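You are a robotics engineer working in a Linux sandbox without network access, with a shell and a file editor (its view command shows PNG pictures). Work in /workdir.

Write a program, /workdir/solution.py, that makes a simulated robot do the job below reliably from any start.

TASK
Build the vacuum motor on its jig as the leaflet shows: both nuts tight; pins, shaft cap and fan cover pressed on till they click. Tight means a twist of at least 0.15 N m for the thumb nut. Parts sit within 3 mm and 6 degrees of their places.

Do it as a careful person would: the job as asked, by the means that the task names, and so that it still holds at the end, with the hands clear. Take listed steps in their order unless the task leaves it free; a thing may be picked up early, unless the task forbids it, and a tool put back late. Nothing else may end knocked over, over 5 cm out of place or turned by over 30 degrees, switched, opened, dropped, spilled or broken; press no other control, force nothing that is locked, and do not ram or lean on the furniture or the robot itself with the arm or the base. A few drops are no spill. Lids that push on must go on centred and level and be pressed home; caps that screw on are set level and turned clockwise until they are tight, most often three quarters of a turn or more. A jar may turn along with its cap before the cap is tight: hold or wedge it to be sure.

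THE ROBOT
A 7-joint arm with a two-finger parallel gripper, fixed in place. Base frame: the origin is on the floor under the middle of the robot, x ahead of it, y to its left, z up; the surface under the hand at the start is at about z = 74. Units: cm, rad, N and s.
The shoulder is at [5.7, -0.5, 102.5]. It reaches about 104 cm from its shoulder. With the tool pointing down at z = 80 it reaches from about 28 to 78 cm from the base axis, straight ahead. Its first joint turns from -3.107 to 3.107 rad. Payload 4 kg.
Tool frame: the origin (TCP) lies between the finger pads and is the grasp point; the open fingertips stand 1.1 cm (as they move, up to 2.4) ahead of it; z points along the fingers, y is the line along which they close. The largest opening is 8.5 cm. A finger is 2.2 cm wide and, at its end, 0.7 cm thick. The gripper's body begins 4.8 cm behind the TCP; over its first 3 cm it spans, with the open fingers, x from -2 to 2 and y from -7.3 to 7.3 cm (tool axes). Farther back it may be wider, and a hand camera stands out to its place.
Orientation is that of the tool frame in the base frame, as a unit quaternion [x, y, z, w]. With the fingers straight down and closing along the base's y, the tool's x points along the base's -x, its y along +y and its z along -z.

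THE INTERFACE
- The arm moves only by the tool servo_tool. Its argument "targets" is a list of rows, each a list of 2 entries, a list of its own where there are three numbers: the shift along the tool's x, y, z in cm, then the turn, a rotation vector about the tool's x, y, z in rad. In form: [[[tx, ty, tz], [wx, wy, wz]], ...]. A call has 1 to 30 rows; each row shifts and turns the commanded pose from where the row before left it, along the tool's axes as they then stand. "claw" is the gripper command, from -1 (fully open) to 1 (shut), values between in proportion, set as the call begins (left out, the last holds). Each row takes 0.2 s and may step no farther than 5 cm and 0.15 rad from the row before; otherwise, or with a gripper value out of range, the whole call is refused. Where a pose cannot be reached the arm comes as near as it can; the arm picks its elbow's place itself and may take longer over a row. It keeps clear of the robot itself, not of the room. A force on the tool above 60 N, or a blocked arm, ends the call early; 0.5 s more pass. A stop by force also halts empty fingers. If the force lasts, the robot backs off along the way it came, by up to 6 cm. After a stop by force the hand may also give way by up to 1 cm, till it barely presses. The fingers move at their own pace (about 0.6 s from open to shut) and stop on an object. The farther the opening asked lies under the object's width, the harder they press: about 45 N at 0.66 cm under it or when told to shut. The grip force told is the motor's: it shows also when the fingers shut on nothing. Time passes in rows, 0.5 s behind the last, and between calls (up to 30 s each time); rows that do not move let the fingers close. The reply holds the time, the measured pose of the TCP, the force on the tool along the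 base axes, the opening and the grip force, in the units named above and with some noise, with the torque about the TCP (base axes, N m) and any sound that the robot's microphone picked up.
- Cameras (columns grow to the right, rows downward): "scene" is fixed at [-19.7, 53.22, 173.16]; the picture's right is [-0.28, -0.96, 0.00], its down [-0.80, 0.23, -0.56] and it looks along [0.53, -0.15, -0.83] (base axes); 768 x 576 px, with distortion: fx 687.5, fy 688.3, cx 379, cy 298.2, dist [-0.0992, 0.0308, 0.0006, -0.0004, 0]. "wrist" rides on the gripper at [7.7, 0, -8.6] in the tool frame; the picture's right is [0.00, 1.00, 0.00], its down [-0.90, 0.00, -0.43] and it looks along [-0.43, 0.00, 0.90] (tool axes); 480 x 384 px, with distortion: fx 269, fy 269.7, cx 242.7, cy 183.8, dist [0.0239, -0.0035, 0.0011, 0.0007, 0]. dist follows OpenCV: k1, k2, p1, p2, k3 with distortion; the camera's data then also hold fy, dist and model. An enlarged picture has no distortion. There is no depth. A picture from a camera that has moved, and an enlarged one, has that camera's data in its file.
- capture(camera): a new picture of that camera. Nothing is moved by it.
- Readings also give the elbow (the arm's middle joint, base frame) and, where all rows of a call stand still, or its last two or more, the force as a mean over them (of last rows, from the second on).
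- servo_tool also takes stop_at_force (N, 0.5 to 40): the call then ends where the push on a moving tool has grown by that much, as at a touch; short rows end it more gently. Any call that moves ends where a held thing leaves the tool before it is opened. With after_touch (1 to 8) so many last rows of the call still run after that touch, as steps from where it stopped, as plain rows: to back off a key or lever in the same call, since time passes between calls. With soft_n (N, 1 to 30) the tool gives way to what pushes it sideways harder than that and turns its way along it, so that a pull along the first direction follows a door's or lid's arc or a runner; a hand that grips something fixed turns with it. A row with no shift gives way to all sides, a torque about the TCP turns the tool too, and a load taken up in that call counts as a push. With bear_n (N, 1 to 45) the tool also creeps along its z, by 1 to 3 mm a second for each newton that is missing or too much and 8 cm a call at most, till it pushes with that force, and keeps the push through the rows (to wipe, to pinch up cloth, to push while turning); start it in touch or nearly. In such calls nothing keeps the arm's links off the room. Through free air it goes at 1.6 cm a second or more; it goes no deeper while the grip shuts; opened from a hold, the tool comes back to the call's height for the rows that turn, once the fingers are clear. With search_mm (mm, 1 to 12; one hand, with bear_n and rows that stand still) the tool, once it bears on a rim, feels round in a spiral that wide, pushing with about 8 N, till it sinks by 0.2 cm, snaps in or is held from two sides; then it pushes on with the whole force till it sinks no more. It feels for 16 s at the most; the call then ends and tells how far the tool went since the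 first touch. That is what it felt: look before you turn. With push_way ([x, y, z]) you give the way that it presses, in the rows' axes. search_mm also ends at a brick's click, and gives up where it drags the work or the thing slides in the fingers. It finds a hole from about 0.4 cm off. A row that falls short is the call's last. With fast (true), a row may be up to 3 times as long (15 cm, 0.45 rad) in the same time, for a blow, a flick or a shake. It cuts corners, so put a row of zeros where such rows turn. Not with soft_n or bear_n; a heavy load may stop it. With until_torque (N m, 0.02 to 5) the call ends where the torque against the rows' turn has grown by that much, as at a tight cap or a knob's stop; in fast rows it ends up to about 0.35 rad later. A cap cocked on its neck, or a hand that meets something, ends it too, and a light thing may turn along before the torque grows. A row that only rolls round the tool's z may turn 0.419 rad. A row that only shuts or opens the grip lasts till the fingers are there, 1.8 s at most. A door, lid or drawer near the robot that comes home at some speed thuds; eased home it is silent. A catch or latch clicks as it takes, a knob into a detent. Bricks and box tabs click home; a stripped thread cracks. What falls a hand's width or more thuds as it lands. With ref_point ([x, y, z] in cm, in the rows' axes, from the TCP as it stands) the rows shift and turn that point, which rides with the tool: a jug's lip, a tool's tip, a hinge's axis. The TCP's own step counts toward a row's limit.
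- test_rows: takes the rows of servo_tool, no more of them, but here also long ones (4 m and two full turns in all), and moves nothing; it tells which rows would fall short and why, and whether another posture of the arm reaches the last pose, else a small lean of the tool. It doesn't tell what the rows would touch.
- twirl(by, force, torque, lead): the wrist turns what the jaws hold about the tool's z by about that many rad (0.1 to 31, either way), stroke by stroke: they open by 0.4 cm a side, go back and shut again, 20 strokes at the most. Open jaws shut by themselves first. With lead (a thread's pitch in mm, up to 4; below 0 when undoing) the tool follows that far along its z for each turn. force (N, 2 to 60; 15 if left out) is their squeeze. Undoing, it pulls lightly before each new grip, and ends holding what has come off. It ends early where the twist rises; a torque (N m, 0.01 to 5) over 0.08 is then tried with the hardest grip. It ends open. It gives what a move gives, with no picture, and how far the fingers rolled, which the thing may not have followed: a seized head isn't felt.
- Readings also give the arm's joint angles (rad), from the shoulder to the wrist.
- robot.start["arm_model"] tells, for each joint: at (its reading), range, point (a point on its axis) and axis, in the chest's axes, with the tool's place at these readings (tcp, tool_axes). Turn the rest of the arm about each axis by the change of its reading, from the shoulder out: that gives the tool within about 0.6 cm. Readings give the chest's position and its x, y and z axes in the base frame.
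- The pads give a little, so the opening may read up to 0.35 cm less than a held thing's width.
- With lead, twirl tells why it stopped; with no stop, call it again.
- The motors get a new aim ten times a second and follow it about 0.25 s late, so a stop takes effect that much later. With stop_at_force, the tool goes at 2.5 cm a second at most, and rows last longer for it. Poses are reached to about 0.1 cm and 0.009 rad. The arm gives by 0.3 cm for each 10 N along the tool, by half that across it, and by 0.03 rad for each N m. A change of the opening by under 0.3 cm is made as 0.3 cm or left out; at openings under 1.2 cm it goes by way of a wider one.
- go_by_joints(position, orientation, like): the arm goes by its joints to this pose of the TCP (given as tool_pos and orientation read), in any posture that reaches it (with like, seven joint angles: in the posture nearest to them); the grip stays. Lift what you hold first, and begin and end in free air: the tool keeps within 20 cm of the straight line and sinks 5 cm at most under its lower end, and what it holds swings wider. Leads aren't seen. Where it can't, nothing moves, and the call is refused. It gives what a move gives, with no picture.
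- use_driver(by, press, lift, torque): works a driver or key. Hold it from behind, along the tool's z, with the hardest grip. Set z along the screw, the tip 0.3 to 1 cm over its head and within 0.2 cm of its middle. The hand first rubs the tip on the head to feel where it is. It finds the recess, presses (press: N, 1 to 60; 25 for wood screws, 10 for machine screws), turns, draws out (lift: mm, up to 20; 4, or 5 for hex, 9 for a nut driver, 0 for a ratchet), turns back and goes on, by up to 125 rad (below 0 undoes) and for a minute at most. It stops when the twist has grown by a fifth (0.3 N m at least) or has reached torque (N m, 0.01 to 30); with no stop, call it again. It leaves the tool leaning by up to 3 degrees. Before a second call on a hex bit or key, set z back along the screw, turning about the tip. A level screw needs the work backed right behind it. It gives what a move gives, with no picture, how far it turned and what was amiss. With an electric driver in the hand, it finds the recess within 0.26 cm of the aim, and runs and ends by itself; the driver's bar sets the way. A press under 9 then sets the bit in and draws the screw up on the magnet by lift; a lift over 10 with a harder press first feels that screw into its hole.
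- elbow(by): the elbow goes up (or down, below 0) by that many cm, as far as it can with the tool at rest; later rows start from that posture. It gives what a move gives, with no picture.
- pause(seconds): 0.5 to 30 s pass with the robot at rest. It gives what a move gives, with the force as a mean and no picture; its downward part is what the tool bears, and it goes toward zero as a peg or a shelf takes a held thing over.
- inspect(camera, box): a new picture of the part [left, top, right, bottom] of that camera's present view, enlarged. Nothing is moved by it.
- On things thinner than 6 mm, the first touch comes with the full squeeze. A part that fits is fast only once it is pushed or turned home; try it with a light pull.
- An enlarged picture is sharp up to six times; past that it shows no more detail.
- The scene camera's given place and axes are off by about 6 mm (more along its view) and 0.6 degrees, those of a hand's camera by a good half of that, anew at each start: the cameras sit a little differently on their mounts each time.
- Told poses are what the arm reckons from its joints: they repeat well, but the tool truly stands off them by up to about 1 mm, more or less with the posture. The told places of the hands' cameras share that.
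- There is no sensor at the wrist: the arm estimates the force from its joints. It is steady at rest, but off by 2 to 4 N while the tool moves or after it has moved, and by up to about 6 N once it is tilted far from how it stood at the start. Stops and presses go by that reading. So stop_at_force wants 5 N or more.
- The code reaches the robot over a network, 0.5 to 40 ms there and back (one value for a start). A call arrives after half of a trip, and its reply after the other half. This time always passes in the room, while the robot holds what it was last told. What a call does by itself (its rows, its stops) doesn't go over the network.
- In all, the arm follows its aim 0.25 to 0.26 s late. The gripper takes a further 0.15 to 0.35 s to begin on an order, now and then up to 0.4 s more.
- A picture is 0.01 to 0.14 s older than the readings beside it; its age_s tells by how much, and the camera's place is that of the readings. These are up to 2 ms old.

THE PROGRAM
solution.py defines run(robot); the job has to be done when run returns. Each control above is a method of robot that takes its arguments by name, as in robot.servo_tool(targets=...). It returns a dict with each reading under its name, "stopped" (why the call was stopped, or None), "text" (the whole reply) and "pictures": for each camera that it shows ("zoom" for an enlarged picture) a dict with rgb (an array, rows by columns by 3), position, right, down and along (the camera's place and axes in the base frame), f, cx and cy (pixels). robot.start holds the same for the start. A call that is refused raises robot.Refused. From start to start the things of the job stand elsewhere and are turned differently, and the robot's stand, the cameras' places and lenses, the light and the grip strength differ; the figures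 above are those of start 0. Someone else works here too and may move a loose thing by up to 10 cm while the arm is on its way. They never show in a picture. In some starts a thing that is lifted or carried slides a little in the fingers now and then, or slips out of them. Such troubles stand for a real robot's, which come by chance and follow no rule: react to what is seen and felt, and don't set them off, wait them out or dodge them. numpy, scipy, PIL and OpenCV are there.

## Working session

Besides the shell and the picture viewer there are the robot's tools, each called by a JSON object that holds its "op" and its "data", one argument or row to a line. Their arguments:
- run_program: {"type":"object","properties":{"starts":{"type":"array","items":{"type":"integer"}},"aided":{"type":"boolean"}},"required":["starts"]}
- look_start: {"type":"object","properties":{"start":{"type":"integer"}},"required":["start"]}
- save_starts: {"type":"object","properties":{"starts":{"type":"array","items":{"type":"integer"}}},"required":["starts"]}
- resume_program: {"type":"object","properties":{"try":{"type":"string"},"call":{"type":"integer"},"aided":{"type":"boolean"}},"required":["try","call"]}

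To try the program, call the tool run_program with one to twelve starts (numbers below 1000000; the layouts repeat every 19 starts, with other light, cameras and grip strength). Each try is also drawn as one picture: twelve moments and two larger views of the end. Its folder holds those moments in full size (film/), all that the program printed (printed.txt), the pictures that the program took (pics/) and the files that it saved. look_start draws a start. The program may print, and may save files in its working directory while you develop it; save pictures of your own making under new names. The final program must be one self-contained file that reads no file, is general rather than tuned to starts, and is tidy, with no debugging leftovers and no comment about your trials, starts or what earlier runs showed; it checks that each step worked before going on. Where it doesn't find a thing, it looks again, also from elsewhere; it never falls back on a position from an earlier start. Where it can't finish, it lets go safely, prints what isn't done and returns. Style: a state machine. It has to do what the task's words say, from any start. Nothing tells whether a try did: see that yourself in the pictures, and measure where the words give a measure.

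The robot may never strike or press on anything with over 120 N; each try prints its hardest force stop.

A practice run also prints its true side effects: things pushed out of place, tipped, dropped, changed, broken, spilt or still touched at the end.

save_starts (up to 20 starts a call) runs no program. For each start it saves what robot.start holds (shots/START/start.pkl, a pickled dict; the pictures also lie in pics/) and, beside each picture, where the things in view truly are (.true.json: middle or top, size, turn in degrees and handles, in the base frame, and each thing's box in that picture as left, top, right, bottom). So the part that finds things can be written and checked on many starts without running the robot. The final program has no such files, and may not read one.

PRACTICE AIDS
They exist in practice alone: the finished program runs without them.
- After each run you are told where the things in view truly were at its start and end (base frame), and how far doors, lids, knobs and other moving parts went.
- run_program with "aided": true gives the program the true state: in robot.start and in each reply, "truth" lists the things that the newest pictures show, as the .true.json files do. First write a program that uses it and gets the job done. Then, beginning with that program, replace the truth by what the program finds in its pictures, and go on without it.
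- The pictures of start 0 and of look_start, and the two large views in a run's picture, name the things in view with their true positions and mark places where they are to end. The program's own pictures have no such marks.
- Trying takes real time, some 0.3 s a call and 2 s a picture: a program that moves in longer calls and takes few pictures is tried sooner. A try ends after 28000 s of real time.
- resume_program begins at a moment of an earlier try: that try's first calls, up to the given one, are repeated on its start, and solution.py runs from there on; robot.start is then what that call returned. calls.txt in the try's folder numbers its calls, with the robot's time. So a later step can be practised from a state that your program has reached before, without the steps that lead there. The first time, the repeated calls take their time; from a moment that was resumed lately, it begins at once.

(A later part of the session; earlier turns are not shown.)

```bash
cd /workdir; cat dev/m8_bench.py; cat dev/m9_plan.py
```

```text
from m7_arm import *


# ---------------------------------------------------------------- what is known of the bench

LARGE = (BRACKET, IMPELLER, COVER, FRAME, STATOR, ROTOR, SEAL)
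SMALL = (HOLDER, HOLDER, BEARING, BEARING, NUT, NUT, SPACER, COLLAR, CAP, PIN, PIN)
FAINT, LIKELY, SEEN, MADE_OUT, PLAIN = 0.15, 0.22, 0.35, 0.45, 0.55
HALVES = ((15, 10, 265, 210), (215, 10, 465, 210))
FINGERS_BOX = (60, 180, 420, 384)
RINGS = ([(40, 42, 0.0), (60, 42, 0.0), (84, 46, 0.4)], [(93, 48, 0.5), (70, 42, 0.1), (49, 42, 0.0)])
FARTHEST_LEFT = 1.3
EASY_POSTURE = (0.25, 0.0, 1.6, 0.0, 1.25)
MAP_CORNER, MAP_SIZE, MAP_CELL = np.array([-60.0, -120.0]), (380, 480), 0.5
TABLE_TOP = 74.0
CELLS = np.dstack([np.moveaxis(np.indices(MAP_SIZE), 0, -1) * MAP_CELL + MAP_CORNER, np.full(MAP_SIZE, TABLE_TOP)])


class Bench:
    """Keeps track of the fixtures, the loose parts and the parts that are built in."""

    def __init__(self, arm):
        self.arm, self.floor = arm, TABLE_TOP
        self.jig = self.stand = self.leaflet = None
        self.loose, self.built, self.missing = [], [], list(LARGE + SMALL)
        self.ghosts, self.shunned, self.merits, self.tumbled = [], [], {}, set()
        self.table = np.zeros(MAP_SIZE, bool)

    def things(self, but=None):
        return [thing for thing in [self.jig, self.stand, self.leaflet] + self.built + self.loose
                if thing not in (None, but)]

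    # ------------------------------------------------------------ getting about

    def route(self, goal, lifts):
        """Poses and joint angles that take the hand, and what it holds, from over its place to over the goal."""
        arm, things = self.arm, self.things(but=self.arm.held)

        def free(tool, margin):
            load = arm.held and Thing(arm.held.kind, tool @ inverse(arm.pose) @ arm.held.pose)
            if load and (gap_between(load, things, margin) < margin or load.skin[:, 2].min() < self.floor + margin):
                return False
            return clearance(tool, arm.opening, things, self.floor + margin, margin) >= margin

        for margin in (2.0, 0.6):
            for lift in lifts:
                height = max(min(arm.aim[2, 3], self.floor + 20), goal[2, 3]) + lift
                up, over = (raised(tool, max(height - tool[2, 3], 0)) for tool in (arm.aim, goal))
                first = arm.joints + joints_for(up, arm.joints) - joints_for(arm.aim, arm.joints)
                across, angles = joint_path(up, first, over, joints_for(over, joints_for(goal)))
                ends = straight_path(up, arm.aim, 2.0)[:-1] + straight_path(over, goal, 2.0)[:-1]
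                if all(free(tool, margin) for tool in across[1:]) and all(free(tool, 0.01) for tool in ends):
                    return across, angles
        return None, None

    def travel(self, goal, detours=2):
        """Goes up, across and down to the goal: by rows where the arm is at ease, else by its joints. Where there is
        no such way, it goes by an easy posture near the robot, first on its own side, then on the goal's."""
        arm = self.arm
        for attempt, lifts in enumerate(((-50, -6, 0, 3, 6, 10, 14, 19, 25), (3, 6, 10, 14, 19, 25), (12, 18, 25))):
            across, angles = self.route(goal, lifts)
            if across is None and detours:
                bearing, *_, roll = arm.joints if detours > 1 else joints_for(goal)
                self.travel(tool_at([bearing, *EASY_POSTURE, np.clip(roll, -2.0, 2.0)]), 0)
                return self.travel(goal, detours - 1)
            if across is None:
                raise Trouble("the arm finds no way there")
            if not attempt and angles[:, 5].min() > 0.5 and abs(angles[0, 2]) < 0.45:
                stopped = arm.run(rows_through([arm.aim] + across + [goal]))
            else:
                stopped = apart(arm.aim, across[0]) > 0.1 and arm.move(across[0], within=2.0)
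                legs = 1 + int(np.abs(angles[-1] - angles[0])[:6].max() / 0.9)
                marks = np.linspace(0, len(across) - 1, legs + 1).round().astype(int)
                for first, last in zip(marks, marks[1:]):
                    stopped = stopped or arm.swing(across[first + 1:last + 1], angles[last])
                stopped = stopped or (apart(arm.aim, goal) > 0.1 and arm.move(goal))
            if not stopped and apart(arm.pose, goal) < 0.6:
                return
        raise Trouble("the arm does not get there")

    def can_look_from(self, tool):
        joints, things = joints_for(tool), self.things(but=self.arm.held)
        at_ease = slack(joints) > 0 and joints[5] > 0.2
        return at_ease and clearance(tool, self.arm.opening, things, self.floor + 2, 2) >= 2

    def view(self, point, distance, swing=0.0, slant=0.0):
        """Takes the camera to where it looks at the point, as nearly in the way asked as arm and room allow."""
        bearing = heading(point - SHOULDER)
        ways = [(abs(more) + abs(aside) * 0.6 + back / 25, more, aside, back) for back in (0, 6, 14)
                for more in (0, 0.15, 0.3, 0.45, 0.6, 0.8, -0.2) for aside in (0, -0.4, 0.4, -0.9, 0.9, -1.5, 1.5)]
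        for _, more, aside, back in sorted(ways):
            tool = self.arm.view_pose(point, distance + back, bearing + np.clip(swing + aside, -2.2, 2.2), slant + more)
            if self.can_look_from(tool):
                return self.travel(tool)
        raise Trouble("the camera can't get there")

    def outlooks(self, thing):
        """The close views that can be had of the thing: a cost, the way from it to the camera and the tool's pose."""
        arm, bearing, found = self.arm, heading(thing.middle - SHOULDER), []
        points, distance = carry(thing.pose, thinned(thing.kind.edges, 40)[:, :3]), 19 + 1.1 * thing.kind.radius
        for swing in (0.0, -0.7, 0.7, -1.4, 1.4, -2.1, 2.1):
            for slant in (-0.3, 0.0, 0.25, 0.5, 0.75, 1.0):
                for back in (0, 7, 15):
                    tool = arm.view_pose(thing.middle, distance + back, bearing + swing, slant)
                    if self.can_look_from(tool):
                        eye = (tool @ arm.mount)[:3, 3]
                        cost = 0.12 * abs(swing) + back / 20 + 0.5 * max(0.6 - joints_for(tool)[5], 0)
                        found.append((cost, in_sight(points, eye, self.things(but=thing) + [thing]).mean(), eye, tool))
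                        break
        if not found:
            raise Trouble(f"the camera can't get to the {thing.kind.name}")
        most = max(shown for _, shown, _, _ in found) + 0.01
        return [(cost + 2 * (1 - shown / most), unit(eye - thing.middle), tool) for cost, shown, eye, tool in found]

    # ------------------------------------------------------------ looking over the whole bench

    def sweep(self, offset=0.0):
        """Pictures of the table from arcs round the robot."""
        stops, pictures = [], []
        for k, bearing in enumerate(np.arange(FARTHEST_LEFT - offset, -1.6, -0.46)):
            for radius, distance, slant in RINGS[k % 2]:
                point = SHOULDER * [1, 1, 0] + radius * level(bearing) + self.floor * Z
                if np.linalg.norm(CELLS[self.table] - point, axis=1).min(initial=np.inf) < 5:
                    stops.append((point, distance, 0.0, slant))
        for stop in stops:
            try:
                self.view(*stop)
            except Trouble:
                continue
            pictures += [self.arm.picture(box=box) for box in HALVES]
        return [picture for picture in pictures if np.mean(picture.colours["mat"] > 0.5) > 0.1]

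    def map_table(self, pictures):
        """Finds the table's outline from where the mat shows."""
        mat = np.any([shot.read(shot.colours["mat"], shot.project(CELLS)) > 0.6 for shot in pictures], axis=0)
        labels, count = ndimage.label(ndimage.binary_opening(mat, iterations=3))
        largest = labels == 1 + np.argmax(np.bincount(labels.ravel(), minlength=count + 2)[1:])
        outline = cv2.convexHull(np.argwhere(largest)[:, ::-1].astype(np.int32))
        self.table = cv2.fillConvexPoly(np.zeros(MAP_SIZE, np.uint8), outline, 1) > 0

    def find_leaflet(self, picture):
        """Finds the leaflet, which the arm has to keep clear of, by its outline and by the mat before its foot."""
        feet, mat, best = CELLS[::3, ::3].reshape(-1, 1, 3), picture.colours["mat"], (0.0, None)
        face, outline = thinned(LEAFLET.skin, 30), rectangle((-21.1, 21.1), (0, 30), 0)[::2]
        for yaw in np.arange(0, 2 * np.pi, 0.08):
            place, before = spin(Z, yaw) @ LEAFLET_TILT, carry(spin(Z, yaw), line((-20, -3, 0), (20, -3, 0), 8)[:, :3])
            near = feet[picture.read(mat, picture.project(feet + before)).mean(1) > 0.4]
            near = near[picture.read(mat, picture.project(near + carry(place, face)), 1).mean(1) < 0.3]
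            if len(near):
                points = near + carry(place, outline[:, :3])
                normals = picture.normals(points, carry(place, outline[:, 3:]))
                scores = picture.agreement(picture.project(points), normals, 2.5).mean(1)
                best = max(best, (scores.max(), pose(near[scores.argmax(), 0]) @ place), key=lambda pair: pair[0])
        if best[0] > LIKELY:
            self.leaflet = Thing(LEAFLET, best[1])
            self.leaflet.pose, _ = fit(self.leaflet, [picture], (1.0, 1.0, 0.1, 0, 0, 0.04))

    def find_fixtures(self, pictures):
        for name, kind in (("jig", JIG), ("stand", STAND)):
            found = sightings(kind, pictures, self.floor, self.things())
            if getattr(self, name) is None and found and found[0][0] > LIKELY:
                setattr(self, name, found[0][1])
        return self.jig is not None and self.stand is not None

    def find_missing(self, pictures, fallen=False, least=LIKELY):
        """Looks in the pictures for the parts whose places aren't known; with fallen, however they may lie.

        Small parts look much alike, so they vie for each place, first also with those not yet seen from close by."""
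        small = list(dict.fromkeys(SMALL))
        for group, contest in [([kind], False) for kind in LARGE] + [(small, True), (small, False)]:
            found, settled = [], [thing for thing in self.things() if not (contest and thing in self.merits)]
            for kind in (kind for kind in group if kind in self.missing):
                rests = range(len(kind.rests)) if fallen else (0,)
                found += sightings(kind, pictures, self.floor, settled, rests)
                if fallen or kind.radius < 2:
                    for shelf, height in self.shelves():
                        found += sightings(kind, pictures, height, settled, rests, shelf)
            found = [(score * thing.kind.radius ** 0.3, thing) for score, thing in found if score > least]
            for merit, thing in sorted(found, key=lambda pair: -pair[0]):
                self.enter(thing, merit)

    def enter(self, thing, merit):
        """Takes a sighting for a missing part, unless its place is better explained otherwise."""
        taken = self.things() + [ghost for ghost in self.ghosts if ghost.kind is thing.kind]
        rivals = [other for other in taken if overlap(thing, other)]
        wins = all(other.kind is not thing.kind and self.merits.get(other, np.inf) < merit - 0.1 for other in rivals)
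        if thing.kind in self.missing and wins:
            for other in rivals:
                self.lose(other)
            self.missing.remove(thing.kind)
            self.loose.append(thing)
            if thing.kind in SMALL:
                self.merits[thing] = merit

    def lose(self, thing):
        """Takes note that the part isn't where it was thought to be."""
        self.loose.remove(thing)
        self.missing.append(thing.kind)

    def review(self, pictures, least=LIKELY):
        """Brings what is known of the loose parts in line with new pictures."""
        for thing in list(self.loose):
            shots = [shot for shot in best_shots(thing, pictures) if shot.inside(shot.project(thing.skin)).all()
                     and in_sight(thing.skin, shot.eye[:3, 3], self.things(but=thing) + [shot.hand]).mean() > 0.7]
            if shots and fit(thing, shots, (0.2, 0.2, 0.03, 0, 0, 0.05), self.things())[1] < LIKELY:
                self.lose(thing)
        known = set(self.loose)
        self.find_missing(pictures, True, least)
        self.tumbled |= set(self.loose) - known

    def comb(self, kind, point, offset):
        """Looks for a missing part in ever more thorough ways, and pauses after each: on flat places round the point,
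        if there is one; there again, however faintly it shows; leaning on things there; all over the table."""
        if point is not None:
            point, pictures = np.append(point[:2], self.floor), []
            for swing, slant in ((0.0, 0.0), (1.5, 0.2), (-1.5, 0.2)):
                self.view(point, 38, swing, slant)
                pictures += [self.arm.picture(box=box) for box in HALVES]
                yield self.review(pictures[-2:])
            yield self.review(pictures, FAINT)
            place, borne = hunt(kind, pictures, point + Z * 6, 9.0, self.things(), self.floor)
            if borne > SEEN:
                thing = Thing(kind, place)
                self.tumbled.add(thing)
                yield self.enter(thing, 1.0)
        yield self.review(self.sweep(offset))

    def shelves(self):
        """The flat things on which a small part may lie, each with the height of its top."""
        tops = {JIG: PLATE_TOP, STAND: 3.15, FRAME: 0.6, BRACKET: 2.08, IMPELLER: 1.0}
        return [(thing, thing.pose[2, 3] + tops[thing.kind]) for thing in self.things() if thing.kind in tops]

    def calibrate(self, earlier):
        """Looks at the fingers, and at the jig from several sides, which tells both where the jig is and how the
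        camera sits on the hand; puts the earlier pictures right."""
        arm, jig, pictures, fingers = self.arm, self.jig, [], []
        arm.open_to(WIDEST)
        for swing, slant in ((1.7, 0.0), (1.0, 0.5), (0.0, 0.35), (0.0, -0.3), (-1.0, 0.5), (-1.7, 0.0)):
            self.view(jig.middle, 29, swing, slant)
            pictures.append(arm.picture_of(jig, 1.2))
            if slant <= 0:
                fingers.append(arm.picture(box=FINGERS_BOX))
        arm.settle_mount(fingers)
        for picture in pictures:
            picture.eye = picture.eye @ arm.mount_error
        pivot = carry(inverse(arm.mount @ arm.mount_error), BETWEEN_PADS)
        jig.pose, lean = fit_mount(jig, pictures, self.things(), pivot)
        arm.mount_error, self.floor = arm.mount_error @ lean, jig.pose[2, 3]
        for picture in earlier:
            picture.eye = picture.eye @ arm.mount_error
        self.stand.pose[2, 3] = self.floor
        self.stand.pose, _ = fit(self.stand, best_shots(self.stand, earlier), (0.5, 0.5, 0, 0, 0, 0.1), self.things())
from m8_bench import *


# ---------------------------------------------------------------- how each part can be held

class Grip:
    """A way to hold a part. The pads close along y of frame and touch the patch that xs and zs span in it.

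    lowest: how far down the upright part the fingertips may reach where it is built in; None for a grip that only
    serves to move it. flat: the pads meet faces that lie one way only, not a cylinder round the part's axis.
    hub: the part is wider farther down, so that lowest holds wherever it is put.
    play: how far the part may hang askew between the pads.
    """

    def __init__(self, width, xs, zs, lowest=None, frame=UPRIGHT, flat=False, hub=False, play=0.01):
        self.width, self.lowest, self.frame, self.flat, self.hub = width, lowest, frame, flat, hub
        self.play = np.array([0, 0, 0, play, 0, 0])
        self.patch = np.array([(x, 0, z) for x in np.unique(np.linspace(*xs, 5)) for z in np.linspace(*zs, 7)])


ENDWISE, CROSSWISE = spin(X, np.pi / 2), spin(Z, np.pi / 2)
GRIPS = {
    FRAME: [Grip(2.08, (3.3, 5.4), (1.8, 4.1), 1.0, flat=True, hub=True)],
    BEARING: [Grip(2.47, (0, 0), (0.05, 0.75), 0.05)],
    STATOR: [Grip(5.8, (-1.5, 1.5), (1.3, 3.7), 1.0, CROSSWISE, flat=True),
             Grip(6.45, (0, 0), (3.85, 4.55), flat=True)],
    ROTOR: [Grip(0.8, (0, 0), (11.8, 13.7), 11.0), Grip(3.96, (0, 0), (4.7, 7.4), 3.7)],
    HOLDER: [Grip(2.0, (1.3, 2.3), (0.1, 1.3), 1.05, flat=True), Grip(1.4, (-1.2, -0.4), (0.1, 1.3), flat=True),
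             Grip(1.4, (-2.6, -1.8), (0.1, 1.3), flat=True),
             Grip(5.8, (-0.5, 0.5), (0.3, 1.1), None, shift(-0.5) @ CROSSWISE, flat=True)],
    PIN: [Grip(1.17, (0, 0), (1.7, 2.55), 1.62), Grip(1.17, (0, 0), (1.6, 2.55), 0.85),
          Grip(2.6, (0, 0), (-0.1, 0.1), None, shift(z=1.3) @ ENDWISE)],
    BRACKET: [Grip(3.54, (0, 0), (2.2, 2.9), 2.25, hub=True)],
    NUT: [Grip(2.14, (0, 0), (0.9, 1.6), 1.1)],
    SPACER: [Grip(1.7, (0, 0), (0.1, 0.9), 0.2)],
    IMPELLER: [Grip(3.56, (0, 0), (1.2, 2.05), 1.2, hub=True)],
    COLLAR: [Grip(1.48, (0, 0), (0.3, 0.85), 0.45, hub=True), Grip(2.38, (0, 0), (0.0, 0.17))],
    CAP: [Grip(1.4, (0, 0), (0.8, 1.8), 0.7), Grip(2.0, (-0.4, 0.4), (-0.4, 0.4), None, shift(z=1.0) @ ENDWISE)],
    COVER: [Grip(4.34, (0, 0), (4.5, 5.4), 4.45, hub=True)],
    SEAL: [Grip(0.92, (0, 0), (0.1, 0.9), 0.5, shift(y=2.42), play=0.08)],
}


class Target:
    """Where a part is to go next. goals are pairs of a pose and its cost; way is the side from which the part comes,
    in its own axes. entry: how far from the goal it meets what takes it, 0 on the mat. release: how far from the goal
    the fingers let it go. caught: from how near the goal it stays where it is if they let it go early.
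    step: the leaflet's step, if the part is built in there. gap: how far the goals lie over the mat."""

    def __init__(self, goals, grips, way=Z, entry=0.0, release=0.0, caught=0.0, step=None, gap=0.0):
        self.goals, self.grips, self.way, self.step, self.gap = goals, grips, way, step, gap
        self.entry, self.release, self.caught = entry, release, caught


class Grasp:
    """A grip with the tool's pose on the part; the fingers come to it by spare wider than the part."""

    def __init__(self, grip, tool, cost, spare=1.0):
        self.grip, self.tool, self.cost = grip, tool, cost
        self.opening = min(grip.width + spare, WIDEST)
        self.let_go = max(grip.width + 0.5, 1.3)


class Move:
    """A part's way from where it lies to one of a target's goals."""

    def __init__(self, thing, grasp, target, goal, cost):
        self.thing, self.grasp, self.target, self.goal, self.cost = thing, grasp, target, goal, cost
        self.origin, self.sighted = thing.pose, np.eye(4)


def turns_of(period, step=np.pi / 12):
    """The turns about z by multiples of the period, or in small steps all round where there is none."""
    return [spin(Z, angle) for angle in np.arange(0, 2 * np.pi - 0.01, period or step)]


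def pad_seats(grip, frame, axes, limits, cramped):
    """Where the TCP goes so that the pads bear best on the patch, and how well they do (0 to 1); with cramped, the
    best for each of several shifts to the side.

    Each limit is a direction and the least level along it that the fingertips may reach."""
    patch, tip = carry(frame, grip.patch), tip_of(grip.width)
    middle = patch.mean(0)
    flat = (patch - middle) @ axes
    x, depth = (grid.ravel() for grid in np.meshgrid(np.arange(-1.5, 1.51, 0.05), np.arange(-0.4, 2.0, 0.05)))
    offsets = np.column_stack([x, np.zeros_like(x), tip - depth])
    corners = np.vstack([tip_corners(grip.width), tip_corners(min(grip.width + 1.0, WIDEST))])
    allowed = np.ones(len(x), bool)
    for way, least in limits:
        allowed &= middle @ way + (corners @ axes.T @ way).min() - offsets @ axes.T @ way >= least
    x, depth, offsets = x[allowed], depth[allowed], offsets[allowed]
    within = np.minimum(PAD - np.abs(x[:, None] + flat[:, 0]), depth[:, None] - flat[:, 2])
    bite = np.sqrt(np.clip(within / 0.6, 0, 1)).mean(1)
    merit = bite - 0.02 * np.abs(x) - 0.01 * depth
    for aim in (-1.0, -0.75, -0.5, 0.0, 0.5, 0.75, 1.0) if cramped else (None,):
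        if len(merit):
            best = np.argmax(merit - np.abs(x - aim) * 10 if cramped else merit)
            if bite[best] > 0.12:
                yield middle - axes @ offsets[best], bite[best]


def awkwardness(tool):
    """A cost for the hand's tilt and for a strained posture; endless where the arm can't be there."""
    tilt = np.arccos(np.clip(-tool[2, 2], -1, 1))
    if tilt > 1.35:
        return np.inf
    joints = joints_for(tool)
    strain = 0.08 * joints[6] ** 2 + 0.5 * max(0.4 - joints[5], 0) + 2 * max(joints[3] - 2.1, joints[5] - 1.45, 0)
    return tilt ** 2 + strain if slack(joints) >= 0 else np.inf


def grip_axes(thing, target, cramped):
    """The grips of the target, each with its frame on the thing, the hand's axes and a cost; with cramped, the pitch
    of a nearly upright hand goes in finer steps."""
    axis = thing.pose[:3, :3] @ target.way
    for grip in target.grips:
        rolls = (0.0, -0.25, 0.25) if grip.flat and not target.entry else (0.0,)
        for own_turn in turns_of(thing.kind.period * grip.flat):
            frame = thing.pose @ own_turn @ grip.frame
            slope = abs(frame[2, 1])
            pitches = range(0, 360, 5 if cramped else 15) if slope < 0.55 else ()
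            for roll, pitch, flip in product(rolls, pitches, (0.0, np.pi) if grip.flat else (0.0,)):
                axes = frame[:3, :3] @ turn(Y * np.radians(pitch)) @ turn(Z * flip) @ turn(X * roll)
                if -axes[2, 2] > (0.94 if pitch % 15 else 0.22) and axes[:, 2] @ axis < 0.01:
                    yield grip, frame, axes, 12 * abs(roll) + 1.5 * slope + 0.5 * (grip.lowest is None)


def grasps_of(thing, target, cramped=False):
    """All the ways to take the thing where it lies that also let it be put at the target; with cramped, also those
    that hold it off the pads' middle or come to it with less to spare."""
    floor, axis = thing.skin[:, 2].min(), thing.pose[:3, :3] @ target.way
    for grip, frame, axes, cost in grip_axes(thing, target, cramped):
        lowest = grip.lowest if target.entry or grip.hub else (thing.kind.skin @ target.way).min() + 0.1 - target.gap
        limits = [(Z, floor + 0.08), (axis, thing.pose[:3, 3] @ axis + lowest)]
        for place, bite in pad_seats(grip, frame, axes, limits, cramped):
            for spare in (1.0, 0.5) if cramped else (1.0,):
                yield Grasp(grip, inverse(thing.pose) @ pose(place, axes), cost + 0.8 * (1 - bite) + 1 - spare, spare)


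class Planner:
    """Weighs the ways to move one thing among the others."""

    def __init__(self, bench, thing, others):
        self.bench, self.thing, self.others, self.known = bench, thing, others, {}

    def strain(self, tool):
        """A cost for the arm's posture, and for a pose at which something has gone wrong before."""
        key = tuple(np.round(tool[:3].ravel(), 1) + 0.0)
            self.known[key] = awkwardness(tool) + sum(0.4 + 1.5 * (np.abs(old - tool)[:3, :3].max() < 0.45)
                                                      for old in self.bench.shunned if apart(old, tool) < 3)

    def crowding(self, tool, grip, opening, steps, things):
        """A cost for coming near things at that pose and on the way to it."""
        key = (grip, opening, len(things), *np.round(tool[:3].ravel(), 1) + 0.0)
            gap = clearance(tool, grip.width, self.others, self.bench.floor, 0.4)
            for step in steps:
                if gap > 0.06:
                    gap = min(gap, clearance(pose(step) @ tool, opening, things, self.bench.floor, 0.4))
            self.known[key] = 3 * (0.4 - gap) if gap > 0.06 else np.inf

    def taking(self, grasp):
        return self.crowding(self.thing.pose @ grasp.tool, grasp.grip, grasp.opening, [0 * Z, 1.5 * Z, 4 * Z],
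                             self.others + [self.thing])

    def putting(self, grasp, target, goal):
        back = goal[:3, :3] @ target.way * (target.entry - target.release + 1.0)
        return self.crowding(goal @ pose(target.way * target.release) @ grasp.tool, grasp.grip, grasp.let_go,
                             [0 * Z, back / 2, back, 4 * Z], self.others)

    def best(self, target, held=None, cramped=False):
        """The best move to the target, or None; held is the grasp where the fingers have the thing already.

        The costs are added up stage by stage, always for the choice that is cheapest so far."""
        least = min((cost for _, cost in target.goals), default=np.inf)
        short, queue, tickets = pose(target.way * target.release), [], counter()

        def offer(cost, stage, grasp, goal=None):
            if np.isfinite(cost):
                heappush(queue, (cost, next(tickets), stage, grasp, goal))

        if held:
            offer(least, "goals", held)
        for grasp in () if held else grasps_of(self.thing, target, cramped):
            offer(least + grasp.cost + self.strain(self.thing.pose @ grasp.tool), "taking", grasp)
        while queue:
            cost, _, stage, grasp, goal = heappop(queue)
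            if stage == "taking":
                offer(cost + self.taking(grasp), "goals", grasp)
            elif stage == "goals":
                for goal, more in target.goals:
                    offer(cost - least + more + self.strain(goal @ short @ grasp.tool), "putting", grasp, goal)
            elif stage == "putting":
                offer(cost + self.putting(grasp, target, goal), "done", grasp, goal)
            else:
                return Move(self.thing, grasp, target, goal, cost)
        return None

    def hardship(self, cramped=False):
        """The cost of the easiest way to pick the thing up."""
        thing, least = self.thing, np.inf
        grasps = grasps_of(thing, Target([], GRIPS[thing.kind], thing.pose[2, :3]), cramped)
        costs = [(grasp.cost + self.strain(thing.pose @ grasp.tool), grasp) for grasp in grasps]
        for cost, grasp in sorted(costs, key=lambda pair: pair[0]):
            if cost < least:
                least = min(least, cost + self.taking(grasp))
        return least

    def stuck(self):
        return np.isinf(self.hardship()) and np.isinf(self.hardship(cramped=True))

    def halt(self, target, spots=4):
        """The best move of the thing, as it lies, to a free place from which it can go on to the target, or None;
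        and the cost of going on from there."""
        thing, known = self.thing, {}
        if self.stuck():
            return None, np.inf

        def onward(goal):
            axis = goal[:3, 2] if thing.kind.period == 0 else goal[:3, :2].ravel()
            key = (*np.round(carry(goal, thing.kind.middle)), *np.round(axis, 1) + 0.0)
            if key not in known:
                move = Planner(self.bench, Thing(thing.kind, goal), self.others).best(target)
                known[key] = move.cost if move else np.inf
            return known[key]

        rest = at_rest(thing, self.bench.floor)
        settles = rest[2, :3] @ thing.pose[2, :3] > 0.8 or thing.kind in (ROTOR, PIN)
        halt = on_the_mat(self.bench, thing, rest if settles else thing.pose, spots=spots)
        halt.goals = [(goal, cost + 2 * min(onward(goal), 8.0)) for goal, cost in halt.goals]
        move = self.best(halt) or self.best(halt, cramped=True)
        return move, onward(move.goal) if move else np.inf


def free_spots(bench, thing, most):
    """Places on the mat, handy to the arm and with room round them, other than where the thing lies."""
    cells = CELLS[::3, ::3].reshape(-1, 3)
    reach = np.linalg.norm((cells - SHOULDER)[:, :2], axis=1)
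    size = np.linalg.norm((thing.skin - thing.middle)[:, :2], axis=1).max()
    edge = ndimage.distance_transform_edt(bench.table)[::3, ::3].ravel() * MAP_CELL - size
    usable = (reach > 40) & (reach < 70) & (edge > 3) & (np.linalg.norm(cells - thing.middle, axis=1) > 5)
    usable &= np.abs(heading((cells - SHOULDER).T)) < FARTHEST_LEFT
    cells, reach, room = cells[usable], reach[usable], edge[usable]
    for other in bench.things(but=thing):
        room = np.minimum(room, np.min([other.distance(cells + Z * z) for z in (0.5, 1.7, 5.0)], axis=0) - size)
    costs = (0.25 * np.maximum(6 - room, 0) + ((reach - 54) / 16) ** 2
             + 0.1 * np.maximum(20 + size - np.linalg.norm(cells - bench.jig.middle, axis=1), 0)
             + np.linalg.norm(cells - thing.middle, axis=1) / 100)
    spots = []
    for k in np.argsort(costs):
        if room[k] > 1.2 and all(np.linalg.norm(cells[k] - spot) > 6 for spot, _ in spots):
            spots.append((np.append(cells[k, :2], bench.floor), costs[k]))
        if len(spots) == most:
            break
    return spots


def on_the_mat(bench, thing, rest, gap=0.0, spots=4):
    """The target of putting the thing down somewhere free, to lie as in the pose rest; a gap under it leaves the
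    fingertips room."""
    rest = shift(z=gap) @ thing.kind.settled(pose(axes=rest[:3, :3]))
    goals = [(pose(spot) @ yaw @ rest, cost) for spot, cost in free_spots(bench, thing, spots)
             for yaw in turns_of(0.0, np.pi / 6)]
    return Target(goals, GRIPS[thing.kind], rest[2, :3], gap=gap)
```

```bash
cd /workdir; cat dev/m3_parts.py; cat dev/m7_arm.py
```

```text
from m2_shapes import *


# ---------------------------------------------------------------- the things on the bench

UPRIGHT, LEANING, LYING, INVERTED = (spin(Y, np.radians(tilt)) for tilt in (0, 60, 90, 180))
EITHER_WAY_UP = 1.7


class Kind:
    """A thing's shape, with its origin on its axis at its foot as the leaflet shows it.

    solids: what it is made of. paint: colour patches on it. edges: what a picture shows of it.
    barrels: its cylinders whose straight outlines show. period: the turn about z after which it looks the same
    (0 for a round thing). rests: the ways in which it may lie, the usual one first. most_tilt: how far from upright
    it is looked for after a fall. underside: more edges, which count once it has toppled.
    """

    def __init__(self, name, solids, edges, paint=(), barrels=(), period=0.0, rests=(UPRIGHT,), most_tilt=np.pi,
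                 underside=()):
        self.name, self.solids, self.paint, self.period = name, list(solids), list(paint), period
        self.edges, self.most_tilt, self.underside = np.vstack(edges), most_tilt, list(underside)
        self.barrels = [self.solids[k] for k in barrels]
        self.skin = np.vstack([solid.skin() for solid in self.solids])
        self.middle = (self.skin.min(0) + self.skin.max(0)) / 2
        self.radius = np.linalg.norm(self.skin - self.middle, axis=1).max()
        self.height = self.skin[:, 2].max()
        self.rests = [self.settled(rest) for rest in rests]

    def settled(self, rest):
        """The rest's pose over a floor at z = 0, with the thing's middle above the origin."""
        x, y, _ = carry(rest, self.middle)
        return shift(-x, -y, -carry(rest, self.skin)[:, 2].min()) @ rest

    def rests_as(self, attitude):
        return any(abs(rest[2, 2] - attitude[2, 2]) < 0.01 for rest in self.rests)

    def outline(self, eye):
        underside = self.underside if unit(eye - self.middle)[2] < 0.3 else []
        return np.vstack([self.edges] + underside + [flanks(barrel, eye) for barrel in self.barrels])


class Thing:
    """One thing of a kind, where it was last seen or put."""

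    def __init__(self, kind, place):
        self.kind, self.pose = kind, place

    @property
    def middle(self):
        return carry(self.pose, self.kind.middle)

    @property
    def skin(self):
        return carry(self.pose, self.kind.skin)

    def distance(self, points):
        return distance_to(self.kind.solids, carry(inverse(self.pose), points))


class Assembly:
    """Things that move as one, taken as a kind whose own frame is the base frame."""

    def __init__(self, things):
        self.solids = list(things)
        self.skin = np.vstack([thing.skin for thing in things])
        self.middle = (self.skin.min(0) + self.skin.max(0)) / 2
        self.radius = np.linalg.norm(self.skin - self.middle, axis=1).max()

    def outline(self, eye):
        return np.vstack([placed(thing.pose, thing.kind.outline(carry(inverse(thing.pose), eye)))
                          for thing in self.solids])


def hole(radius, z, at=(0.0, 0.0)):
    return Round(radius, z - 0.1, z + 0.01, "dark", at=at)


PLATE_TOP = 1.5
JIG_PIN = np.array([3.1, -2.9])
ROD = np.array([0.0, 3.5])
PIN_HOLE = np.array([4.7, 0.0])
SCREWS = [(a * 7.8, b * 5.3) for a in (-1, 1) for b in (-1, 1)]
VENTS = [4.7 * level(a)[:2] for a in np.radians([-45, -15, 15, 45])]
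SOCKET = np.array([4.71, 0.0])
PIN_RESTS = [(-5.6, 0.0), (-1.2, 0.0)]
SIDES = (-1, 1)

JIG = Kind(
    "jig",
    [Box((-9, 9), (-6.5, 6.5), (0, PLATE_TOP), "pale", 0.6)]
    + [Round(0.28, PLATE_TOP, 2.7, at=s * JIG_PIN) for s in SIDES],
    [rectangle((-8.98, 8.98), (-6.48, 6.48), 1.44, 1.0)] + [circle(0.2, PLATE_TOP, at, 12) for at in SCREWS],
    barrels=(1, 2), period=np.pi)

STAND = Kind(
    "stand",
    [Box((-7, 7), (-2.2, 2.2), (0, 3.15), "dim", 0.3), Box((-8, 8), (-2.2, 2.2), (0, 0.3), None, 0.3)],
    [rectangle((-7, 7), (-2.19, 2.19), 3.15, 0.4), circle(1.25, 3.13, SOCKET, 40),
     *[circle(0.22, 3.05, at, 14) for at in PIN_RESTS], *[circle(0.32, 3.15, at, 14) for at in PIN_RESTS]],
    paint=[hole(1.2, 3.15, SOCKET)], period=2 * np.pi)

LEAFLET = Kind(
    "leaflet",
    [Box((-21.1, 21.1), (0, 30), (-0.2, 0), "pale")],
    [rectangle((-21.1, 21.1), (0, 30), 0)] + [line((-20, y, 0), (20, y, 0)) for y in (0.8, 9.5, 18.3, 27.0)],
    period=2 * np.pi)
LEAFLET_TILT = spin(X, np.radians(60))

FRAME = Kind(
    "end frame",
    [Round(0.24, 5.2, 11.6, at=s * ROD) for s in SIDES] + [Round(0.5, 0.6, 5.2, at=s * ROD) for s in SIDES]
    + [Box((s * 2.2, s * 5.5), (-1.04, 1.04), (0, 4.16), "dim") for s in SIDES]
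    + [Box((-5.68, 5.68), (-4.58, 4.58), (0, 0.6), "dim", 2.9), Round(1.75, 0, 1.52, "dim", bore=1.32)],
    [both_ways([line((-2.7, 4.58, 0.6), (2.7, 4.58, 0.6), 12), circle(0.313, 0.6, JIG_PIN),
                circle(2.95, 0.6, (2.7, 1.6), 10, (0.1, 1.6)), circle(2.95, 0.6, (-2.7, 1.6), 10, (1.7, 3.2)),
                circle(0.675, 0.6, (2.9, 2.7)), rectangle((2.21, 5.51), (-1.04, 1.04), 4.16),
                circle(0.23, 4.16, PIN_HOLE, 12), circle(0.5, 5.2, ROD, 12), circle(0.145, 11.7, ROD, 8)]),
     circle(1.757, 1.52), circle(1.327, 1.52)],
    barrels=(0, 1, 2, 3), period=np.pi, most_tilt=2.0)

BEARING = Kind(
    "bearing",
    [Round(1.235, 0, 0.8, "pale", bore=0.41)],
    [circle(radius, z, count=32) for radius, z in ((1.075, 0.81), (0.656, 0.81), (0.417, 0.72), (1.235, 0.76))],
    paint=[Round(1.075, -0.01, 0.81, "red", bore=0.656), Round(0.4, 0.1, 0.7, "dark")],
    most_tilt=EITHER_WAY_UP, underside=[circle(1.235, 0.04, count=32)])

STATOR = Kind(
    "stator",
    [Box((-2.9, 2.9), (-4.15, 4.15), (0.8, 3.76), "dim", 1.7), Round(2.9, 0, 4.6, bore=2.2, at=(0, 0))],
    [both_ways([line((2.9, -2.3, 3.77), (2.9, 2.3, 3.77), 14), line((-1, 4.15, 3.77), (1, 4.15, 3.77), 8),
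                circle(1.7, 3.77, (1.2, 2.45), 8, (0.2, 1.4)), circle(1.7, 3.77, (-1.2, 2.45), 8, (1.75, 2.95)),
                circle(0.286, 3.73, ROD), circle(2.15, 3.73, count=10, arc=(-0.4, 0.4))])],
    paint=[Round(2.1, 3.7, 3.8, "dark")]
    + [Round(0.35, 4.0, 4.62, "warm", at=s * 2.58 * level(a)[:2]) for s in SIDES for a in np.linspace(0.8, 2.34, 9)],
    period=np.pi, most_tilt=EITHER_WAY_UP,
    underside=[both_ways([line((2.9, -2.3, 0.8), (2.9, 2.3, 0.8), 14), line((-1, 4.15, 0.8), (1, 4.15, 0.8), 8),
                          circle(1.7, 0.8, (1.2, 2.45), 8, (0.2, 1.4)),
                          circle(1.7, 0.8, (-1.2, 2.45), 8, (1.75, 2.95))])])

ROTOR = Kind(
    "rotor",
    [Round(0.4, 0, 1.18, "pale"), Round(1.19, 1.56, 3.33, "warm"), Round(1.98, 4.55, 7.5, "dim"),
     Round(0.6, 8.9, 9.55, "pale"), Round(0.4, 9.55, 13.8, "pale"), Round(0.6, 1.18, 1.56),
     Round(1.1, 3.33, 4.55, "warm", top_radius=1.75), Round(1.8, 7.5, 8.6, "warm", top_radius=1.5),
     Round(1.5, 8.6, 8.9, top_radius=0.7)],
    [circle(0.36, 0, count=14), circle(1.19, 1.58), circle(1.19, 3.33), circle(1.98, 4.55), circle(1.98, 7.5),
     circle(0.6, 9.55, count=14), circle(0.36, 13.83, count=14)],
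    barrels=(0, 1, 2, 3, 4), rests=(LYING,))

HOLDER = Kind(
    "brush holder",
    [Box((-2.7, 0.93), (-0.7, 0.7), (0, 1.4), "warm"), Box((0.93, 2.39), (-1, 1), (0, 1.37), "dark", 0.15),
     Box((-3.41, -2.7), (-0.5, 0.5), (0.2, 1.2), "dim")],
    [rectangle((-2.7, 0.935), (-0.7, 0.7), 1.41, 0.1), rectangle((0.935, 2.39), (-0.995, 0.995), 1.37, 0.2),
     rectangle((-3.41, -2.7), (-0.5, 0.5), 1.2, 0.1), circle(0.267, 1.38)],
    paint=[hole(0.3, 1.4)], period=2 * np.pi, most_tilt=EITHER_WAY_UP,
    underside=[rectangle((-2.7, 0.935), (-0.7, 0.7), 0, 0.1), rectangle((0.935, 2.39), (-0.995, 0.995), 0, 0.2)])

PIN = Kind(
    "lock pin",
    [Round(0.585, 1.5, 2.59, "red"), Round(0.197, 0.15, 1.5, "red"), Round(0.05, 0, 0.15, "red", top_radius=0.197)],
    [circle(0.585, 1.5), circle(0.585, 2.52), circle(0.52, 2.59), circle(0.08, 0, count=8)],
    barrels=(0, 1), rests=(LYING, INVERTED))

BRACKET = Kind(
    "fan bracket",
    [Round(6.39, 1.59, 1.78, "dim"), Round(5.91, 1.78, 2.08, "dim", bore=0.69),
     Round(1.77, 2.08, 2.94, "dim", bore=1.32), Box((-2.9, 2.9), (-4.2, 4.2), (0, 1.59), None, 1.7)],
    [circle(6.395, 1.78), circle(1.773, 2.95), circle(1.322, 2.9), circle(0.69, 2.3),
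     both_ways([circle(0.272, 2.09, ROD, 14)] + [circle(0.371, 2.09, at, 12) for at in VENTS])],
    paint=[hole(0.65, 2.3)] + [Round(0.37, 2.0, 2.1, "hole", at=s * at) for s in SIDES for at in VENTS],
    period=np.pi, most_tilt=1.2)

NUT = Kind(
    "thumb nut",
    [Round(1.07, 0.8, 1.65, "warm", bore=0.27), Round(0.61, 0, 0.8, "warm", bore=0.27)],
    [circle(1.072, 1.64, count=32), circle(0.273, 1.64), circle(0.613, 0)],
    paint=[Round(0.27, 0.05, 1.6, "dark")], barrels=(0, 1), rests=(UPRIGHT, LYING, LEANING, INVERTED),
    underside=[circle(1.072, 0.8, count=32), circle(0.273, 0)])

SPACER = Kind(
    "spacer",
    [Round(0.85, 0, 0.95, "warm", bore=0.42)],
    [circle(0.85, 0.94, count=32), circle(0.425, 0.93), circle(0.85, 0.05)],
    paint=[Round(0.42, 0.1, 0.9, "dark")], barrels=(0,), rests=(UPRIGHT, LYING), most_tilt=EITHER_WAY_UP)

IMPELLER = Kind(
    "impeller",
    [Round(5.49, 0, 1.0, "pale", bore=1.53), Round(1.78, 1.0, 2.11, bore=1.53), Round(1.53, 0, 0.25, bore=0.42)],
    [circle(5.49, 1.01), circle(1.533, 2.11, count=40), circle(1.78, 2.11), circle(0.42, 0.22)],
    paint=[hole(0.42, 0.25)], most_tilt=1.2)

COLLAR = Kind(
    "collar",
    [Round(0.74, 0.17, 0.87, "pale", bore=0.42), Round(1.19, 0, 0.17, "pale", bore=0.42)],
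    [circle(1.194, 0.16, count=32), circle(0.428, 0.86), circle(0.73, 0.86)],
    paint=[Round(0.42, 0.1, 0.8, "dark")], barrels=(0,), rests=(UPRIGHT, spin(Y, 2.14), INVERTED),
    underside=[circle(0.428, 0), circle(1.194, 0, count=32)])

CAP = Kind(
    "shaft cap",
    [Round(0.7, 0, 1.8, "warm"), Round(0.7, 1.8, 2.0, "warm", top_radius=0.51)],
    [circle(0.698, 0), circle(0.42, 0), circle(0.51, 2.0), circle(0.698, 1.8)],
    barrels=(0,), rests=(LYING, UPRIGHT))

COVER = Kind(
    "fan cover",
    [Round(6.29, 0, 3.5, bore=2.0), Round(6.13, 3.5, 3.8, bore=2.0),
     Round(6.1, 3.8, 4.25, "pale", bore=2.0, top_radius=2.3), Round(2.17, 4.2, 5.47, bore=1.98)],
    [circle(6.135, 3.83), circle(1.985, 5.5, count=48)],
    paint=[hole(1.6, 5.0)], most_tilt=1.2)

SEAL = Kind(
    "inlet seal",
    [Round(2.89, 0.05, 0.92, "blue", bore=2.24)],
    [circle(2.894, 0.9), circle(2.242, 0.9), circle(2.894, 0.12), circle(2.242, 0.12)],
    most_tilt=EITHER_WAY_UP)
from m6_hand import *


# ---------------------------------------------------------------- the robot

STILL = [[0.0, 0.0, 0.0], [0.0, 0.0, 0.0]]


class Dropped(Trouble):
    """What the fingers held is no longer between them."""


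class Arm:
    """Moves the tool and takes pictures with the hand's camera."""

    def __init__(self, robot):
        self.robot = robot
        self.lens = robot.start["pictures"]["wrist"]
        self.drift = np.zeros(6)
        self.mounts, self.mount_error = [], np.eye(4)
        self.held, self.held_width, self.clicks, self.fell_short = None, 0.0, 0, False
        self.pose = self.aim = self.reply = None
        self.note(robot.start)
        self.mount = inverse(self.told) @ eye_of(self.lens)

    def note(self, reply, doubt=1.0):
        """Takes in a reply. The pose that the motors aim at is reckoned from the rows; doubt tells how far that
        reckoning gives way to the measured pose, which the joints' friction scatters."""
        before = self.pose
        self.clicks += reply is not self.reply and reply.get("heard") in ("snap", "click")
        self.fell_short = "out of reach" in reply.get("text", "")
        self.reply, self.opening, self.joints = reply, reply["opening"], np.array(reply["joint angles"])
        self.told = pose(reply["tool_pos"], Rotation.from_quat(reply["orientation"]).as_matrix())
        self.pose = pose(self.told[:3, 3] + self.drift[:3], turn(self.drift[3:]) @ self.told[:3, :3])
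        off = step_of(inverse(self.aim) @ self.pose) if doubt < 1 else None
        near = doubt < 1 and np.linalg.norm(off[:3]) < 0.3 and np.linalg.norm(off[3:]) < 0.025
        self.aim = self.aim @ nudge(doubt * off) if near else self.pose
        if self.held:
            self.held.pose = self.pose @ inverse(before) @ self.held.pose
            if self.opening < self.held_width - min(0.6, 0.55 * self.held_width):
                name, self.held = self.held.kind.name, None
                raise Dropped(f"the {name} left the fingers")
        return reply

    def run(self, path, rest=1, **options):
        """Goes through the poses, and tells why it stopped short of the last one, if it did."""
        path = path + path[-1:] * rest
        for first in range(0, len(path), 30):
            part = path[first:first + 30]
            steps = [step_of(inverse(a) @ b) for a, b in zip([self.aim] + part, part)]
            reply = self.robot.servo_tool(targets=[[step[:3].tolist(), step[3:].tolist()] for step in steps], **options)
            self.aim = part[-1]
            if self.note(reply, 1.0 if reply["stopped"] else 0.3)["stopped"] or self.fell_short:
                return reply["stopped"] or "out of reach"
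        return None

    def move(self, goal, within=0.4, pace=4.0, **options):
        """Goes straight to the goal, and again where it ends too far off."""
        for _ in range(3):
            stopped = self.run(straight_path(self.aim, goal, pace), **options)
            if stopped or apart(self.pose, goal) < within:
                return stopped
        return None

    def swing(self, path, joints):
        """Goes to the path's end by the joints, into that posture; where that is refused, along the path by rows."""
        goal = path[-1]
        axes = Rotation.from_matrix(turn(-self.drift[3:]) @ goal[:3, :3]).as_quat()
        try:
            reply = self.robot.go_by_joints(position=(goal[:3, 3] - self.drift[:3]).tolist(), orientation=axes.tolist(),
                                            like=joints.tolist())
        except self.robot.Refused:
            return self.run(rows_through([self.aim] + path))
        self.aim = goal
        return self.note(reply, 1.0 if reply["stopped"] else 0.3)["stopped"]

    def feel(self, way, force, pace=0.5):
        """Goes along way (a shift in the base frame) till the push has grown by force; tells whether it did."""
        return bool(self.run(straight_path(self.aim, pose(way) @ self.aim, pace), stop_at_force=force))

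    def creep(self, way, pace=0.1):
        """Moves the motors' aim by way (a shift in the base frame), whether the tool can follow or not."""
        count = int(np.ceil(np.linalg.norm(way) / pace - 0.01))
        row = [(self.pose[:3, :3].T @ way / count).tolist(), STILL[1]]
        return self.note(self.robot.servo_tool(targets=[row] * count))

    def bear(self, way, force, seconds, **options):
        """Pushes along the direction way with that force."""
        way = (self.pose[:3, :3].T @ way).tolist()
        rows = [STILL] * int(seconds / 0.2)
        return self.note(self.robot.servo_tool(targets=rows, bear_n=force, push_way=way, **options))

    def open_to(self, opening):
        self.held = None
        self.note(self.robot.servo_tool(targets=[STILL], claw=float(np.clip(1 - 2 * opening / WIDEST, -1, 1))), 0.0)

    def rise(self, height):
        return self.move(raised(self.aim, height), within=1.0)

    def picture(self, points=None, box=(0, 0, 480, 384)):
        """A picture, enlarged round the points or to the box."""
        if points is not None:
            seen = carry(inverse(self.pose @ self.mount @ self.mount_error), points)
            pixels = [self.lens["cx"], self.lens["cy"]] + self.lens["f"] * seen[:, :2] / np.maximum(seen[:, 2:], 1)
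            size = np.array(self.lens["rgb"].shape[1::-1])
            low, high = np.clip(pixels.min(0), 0, size), np.clip(pixels.max(0), 0, size)
            half = size * np.clip(((high - low) / size).max(), 1 / 6, 1) / 2
            middle = np.clip((low + high) / 2, half, size - half)
            box = np.concatenate([middle - half, middle + half])
        data = self.robot.inspect(camera="wrist", box=[int(round(edge)) for edge in box])["pictures"]["zoom"]
        eye = eye_of(data)
        if self.mounts is not None:
            self.mounts.append(step_of(inverse(self.told @ self.mount) @ eye))
        tool = eye @ inverse(self.mount)
        self.drift = np.concatenate([tool[:3, 3] - self.told[:3, 3], step_of(tool @ inverse(self.told))[3:]])
        self.note(self.reply, 0.0)
        return Picture(data, eye @ self.mount_error, hand_at(self.pose, self.opening))

    def overview(self):
        """A picture from the fixed camera."""
        height, width = self.robot.start["pictures"]["scene"]["rgb"].shape[:2]
        data = self.robot.inspect(camera="scene", box=[0, 0, width, height])["pictures"]["zoom"]
        return Picture(data, eye_of(data))

    def picture_of(self, thing, margin=0.8):
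        return self.picture(np.vstack([thing.skin + s * margin * axis for s in SIDES for axis in (X, Y, Z)]))

    def settle_mount(self, pictures):
        """Fixes the camera's told place on the tool as the mean of those seen, and measures by pictures of the open
        fingers how its true place differs."""
        self.mount, self.mounts = self.mount @ nudge(np.mean(self.mounts, axis=0)), None
        fingers, about = Thing(OPEN_FINGERS, np.eye(4)), pose(BETWEEN_PADS, self.mount[:3, :3])
        for picture in pictures:
            picture.eye, picture.hand = self.mount, None
        for spread in ((0.4, 0.4, 0.4, 0, 0, 0.01), (0.1, 0.1, 0.2, 0, 0, 0.01)):
            fingers.pose, _ = fit(fingers, pictures, spread, about=about)
        self.mount_error = inverse(fingers.pose @ self.mount) @ self.mount

    def view_pose(self, point, distance, yaw, slant):
        """The tool's pose that shows the point in the free upper half of the picture.

        The camera is on the hand's side toward yaw and looks that way, slant from straight down."""
        ray = turn(Y * 0.2) @ self.mount[:3, 2]
        axes = hand_axes(yaw, slant + angle_between(ray, Z))
        return pose(point - axes @ (self.mount[:3, 3] + distance * ray), axes)
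```

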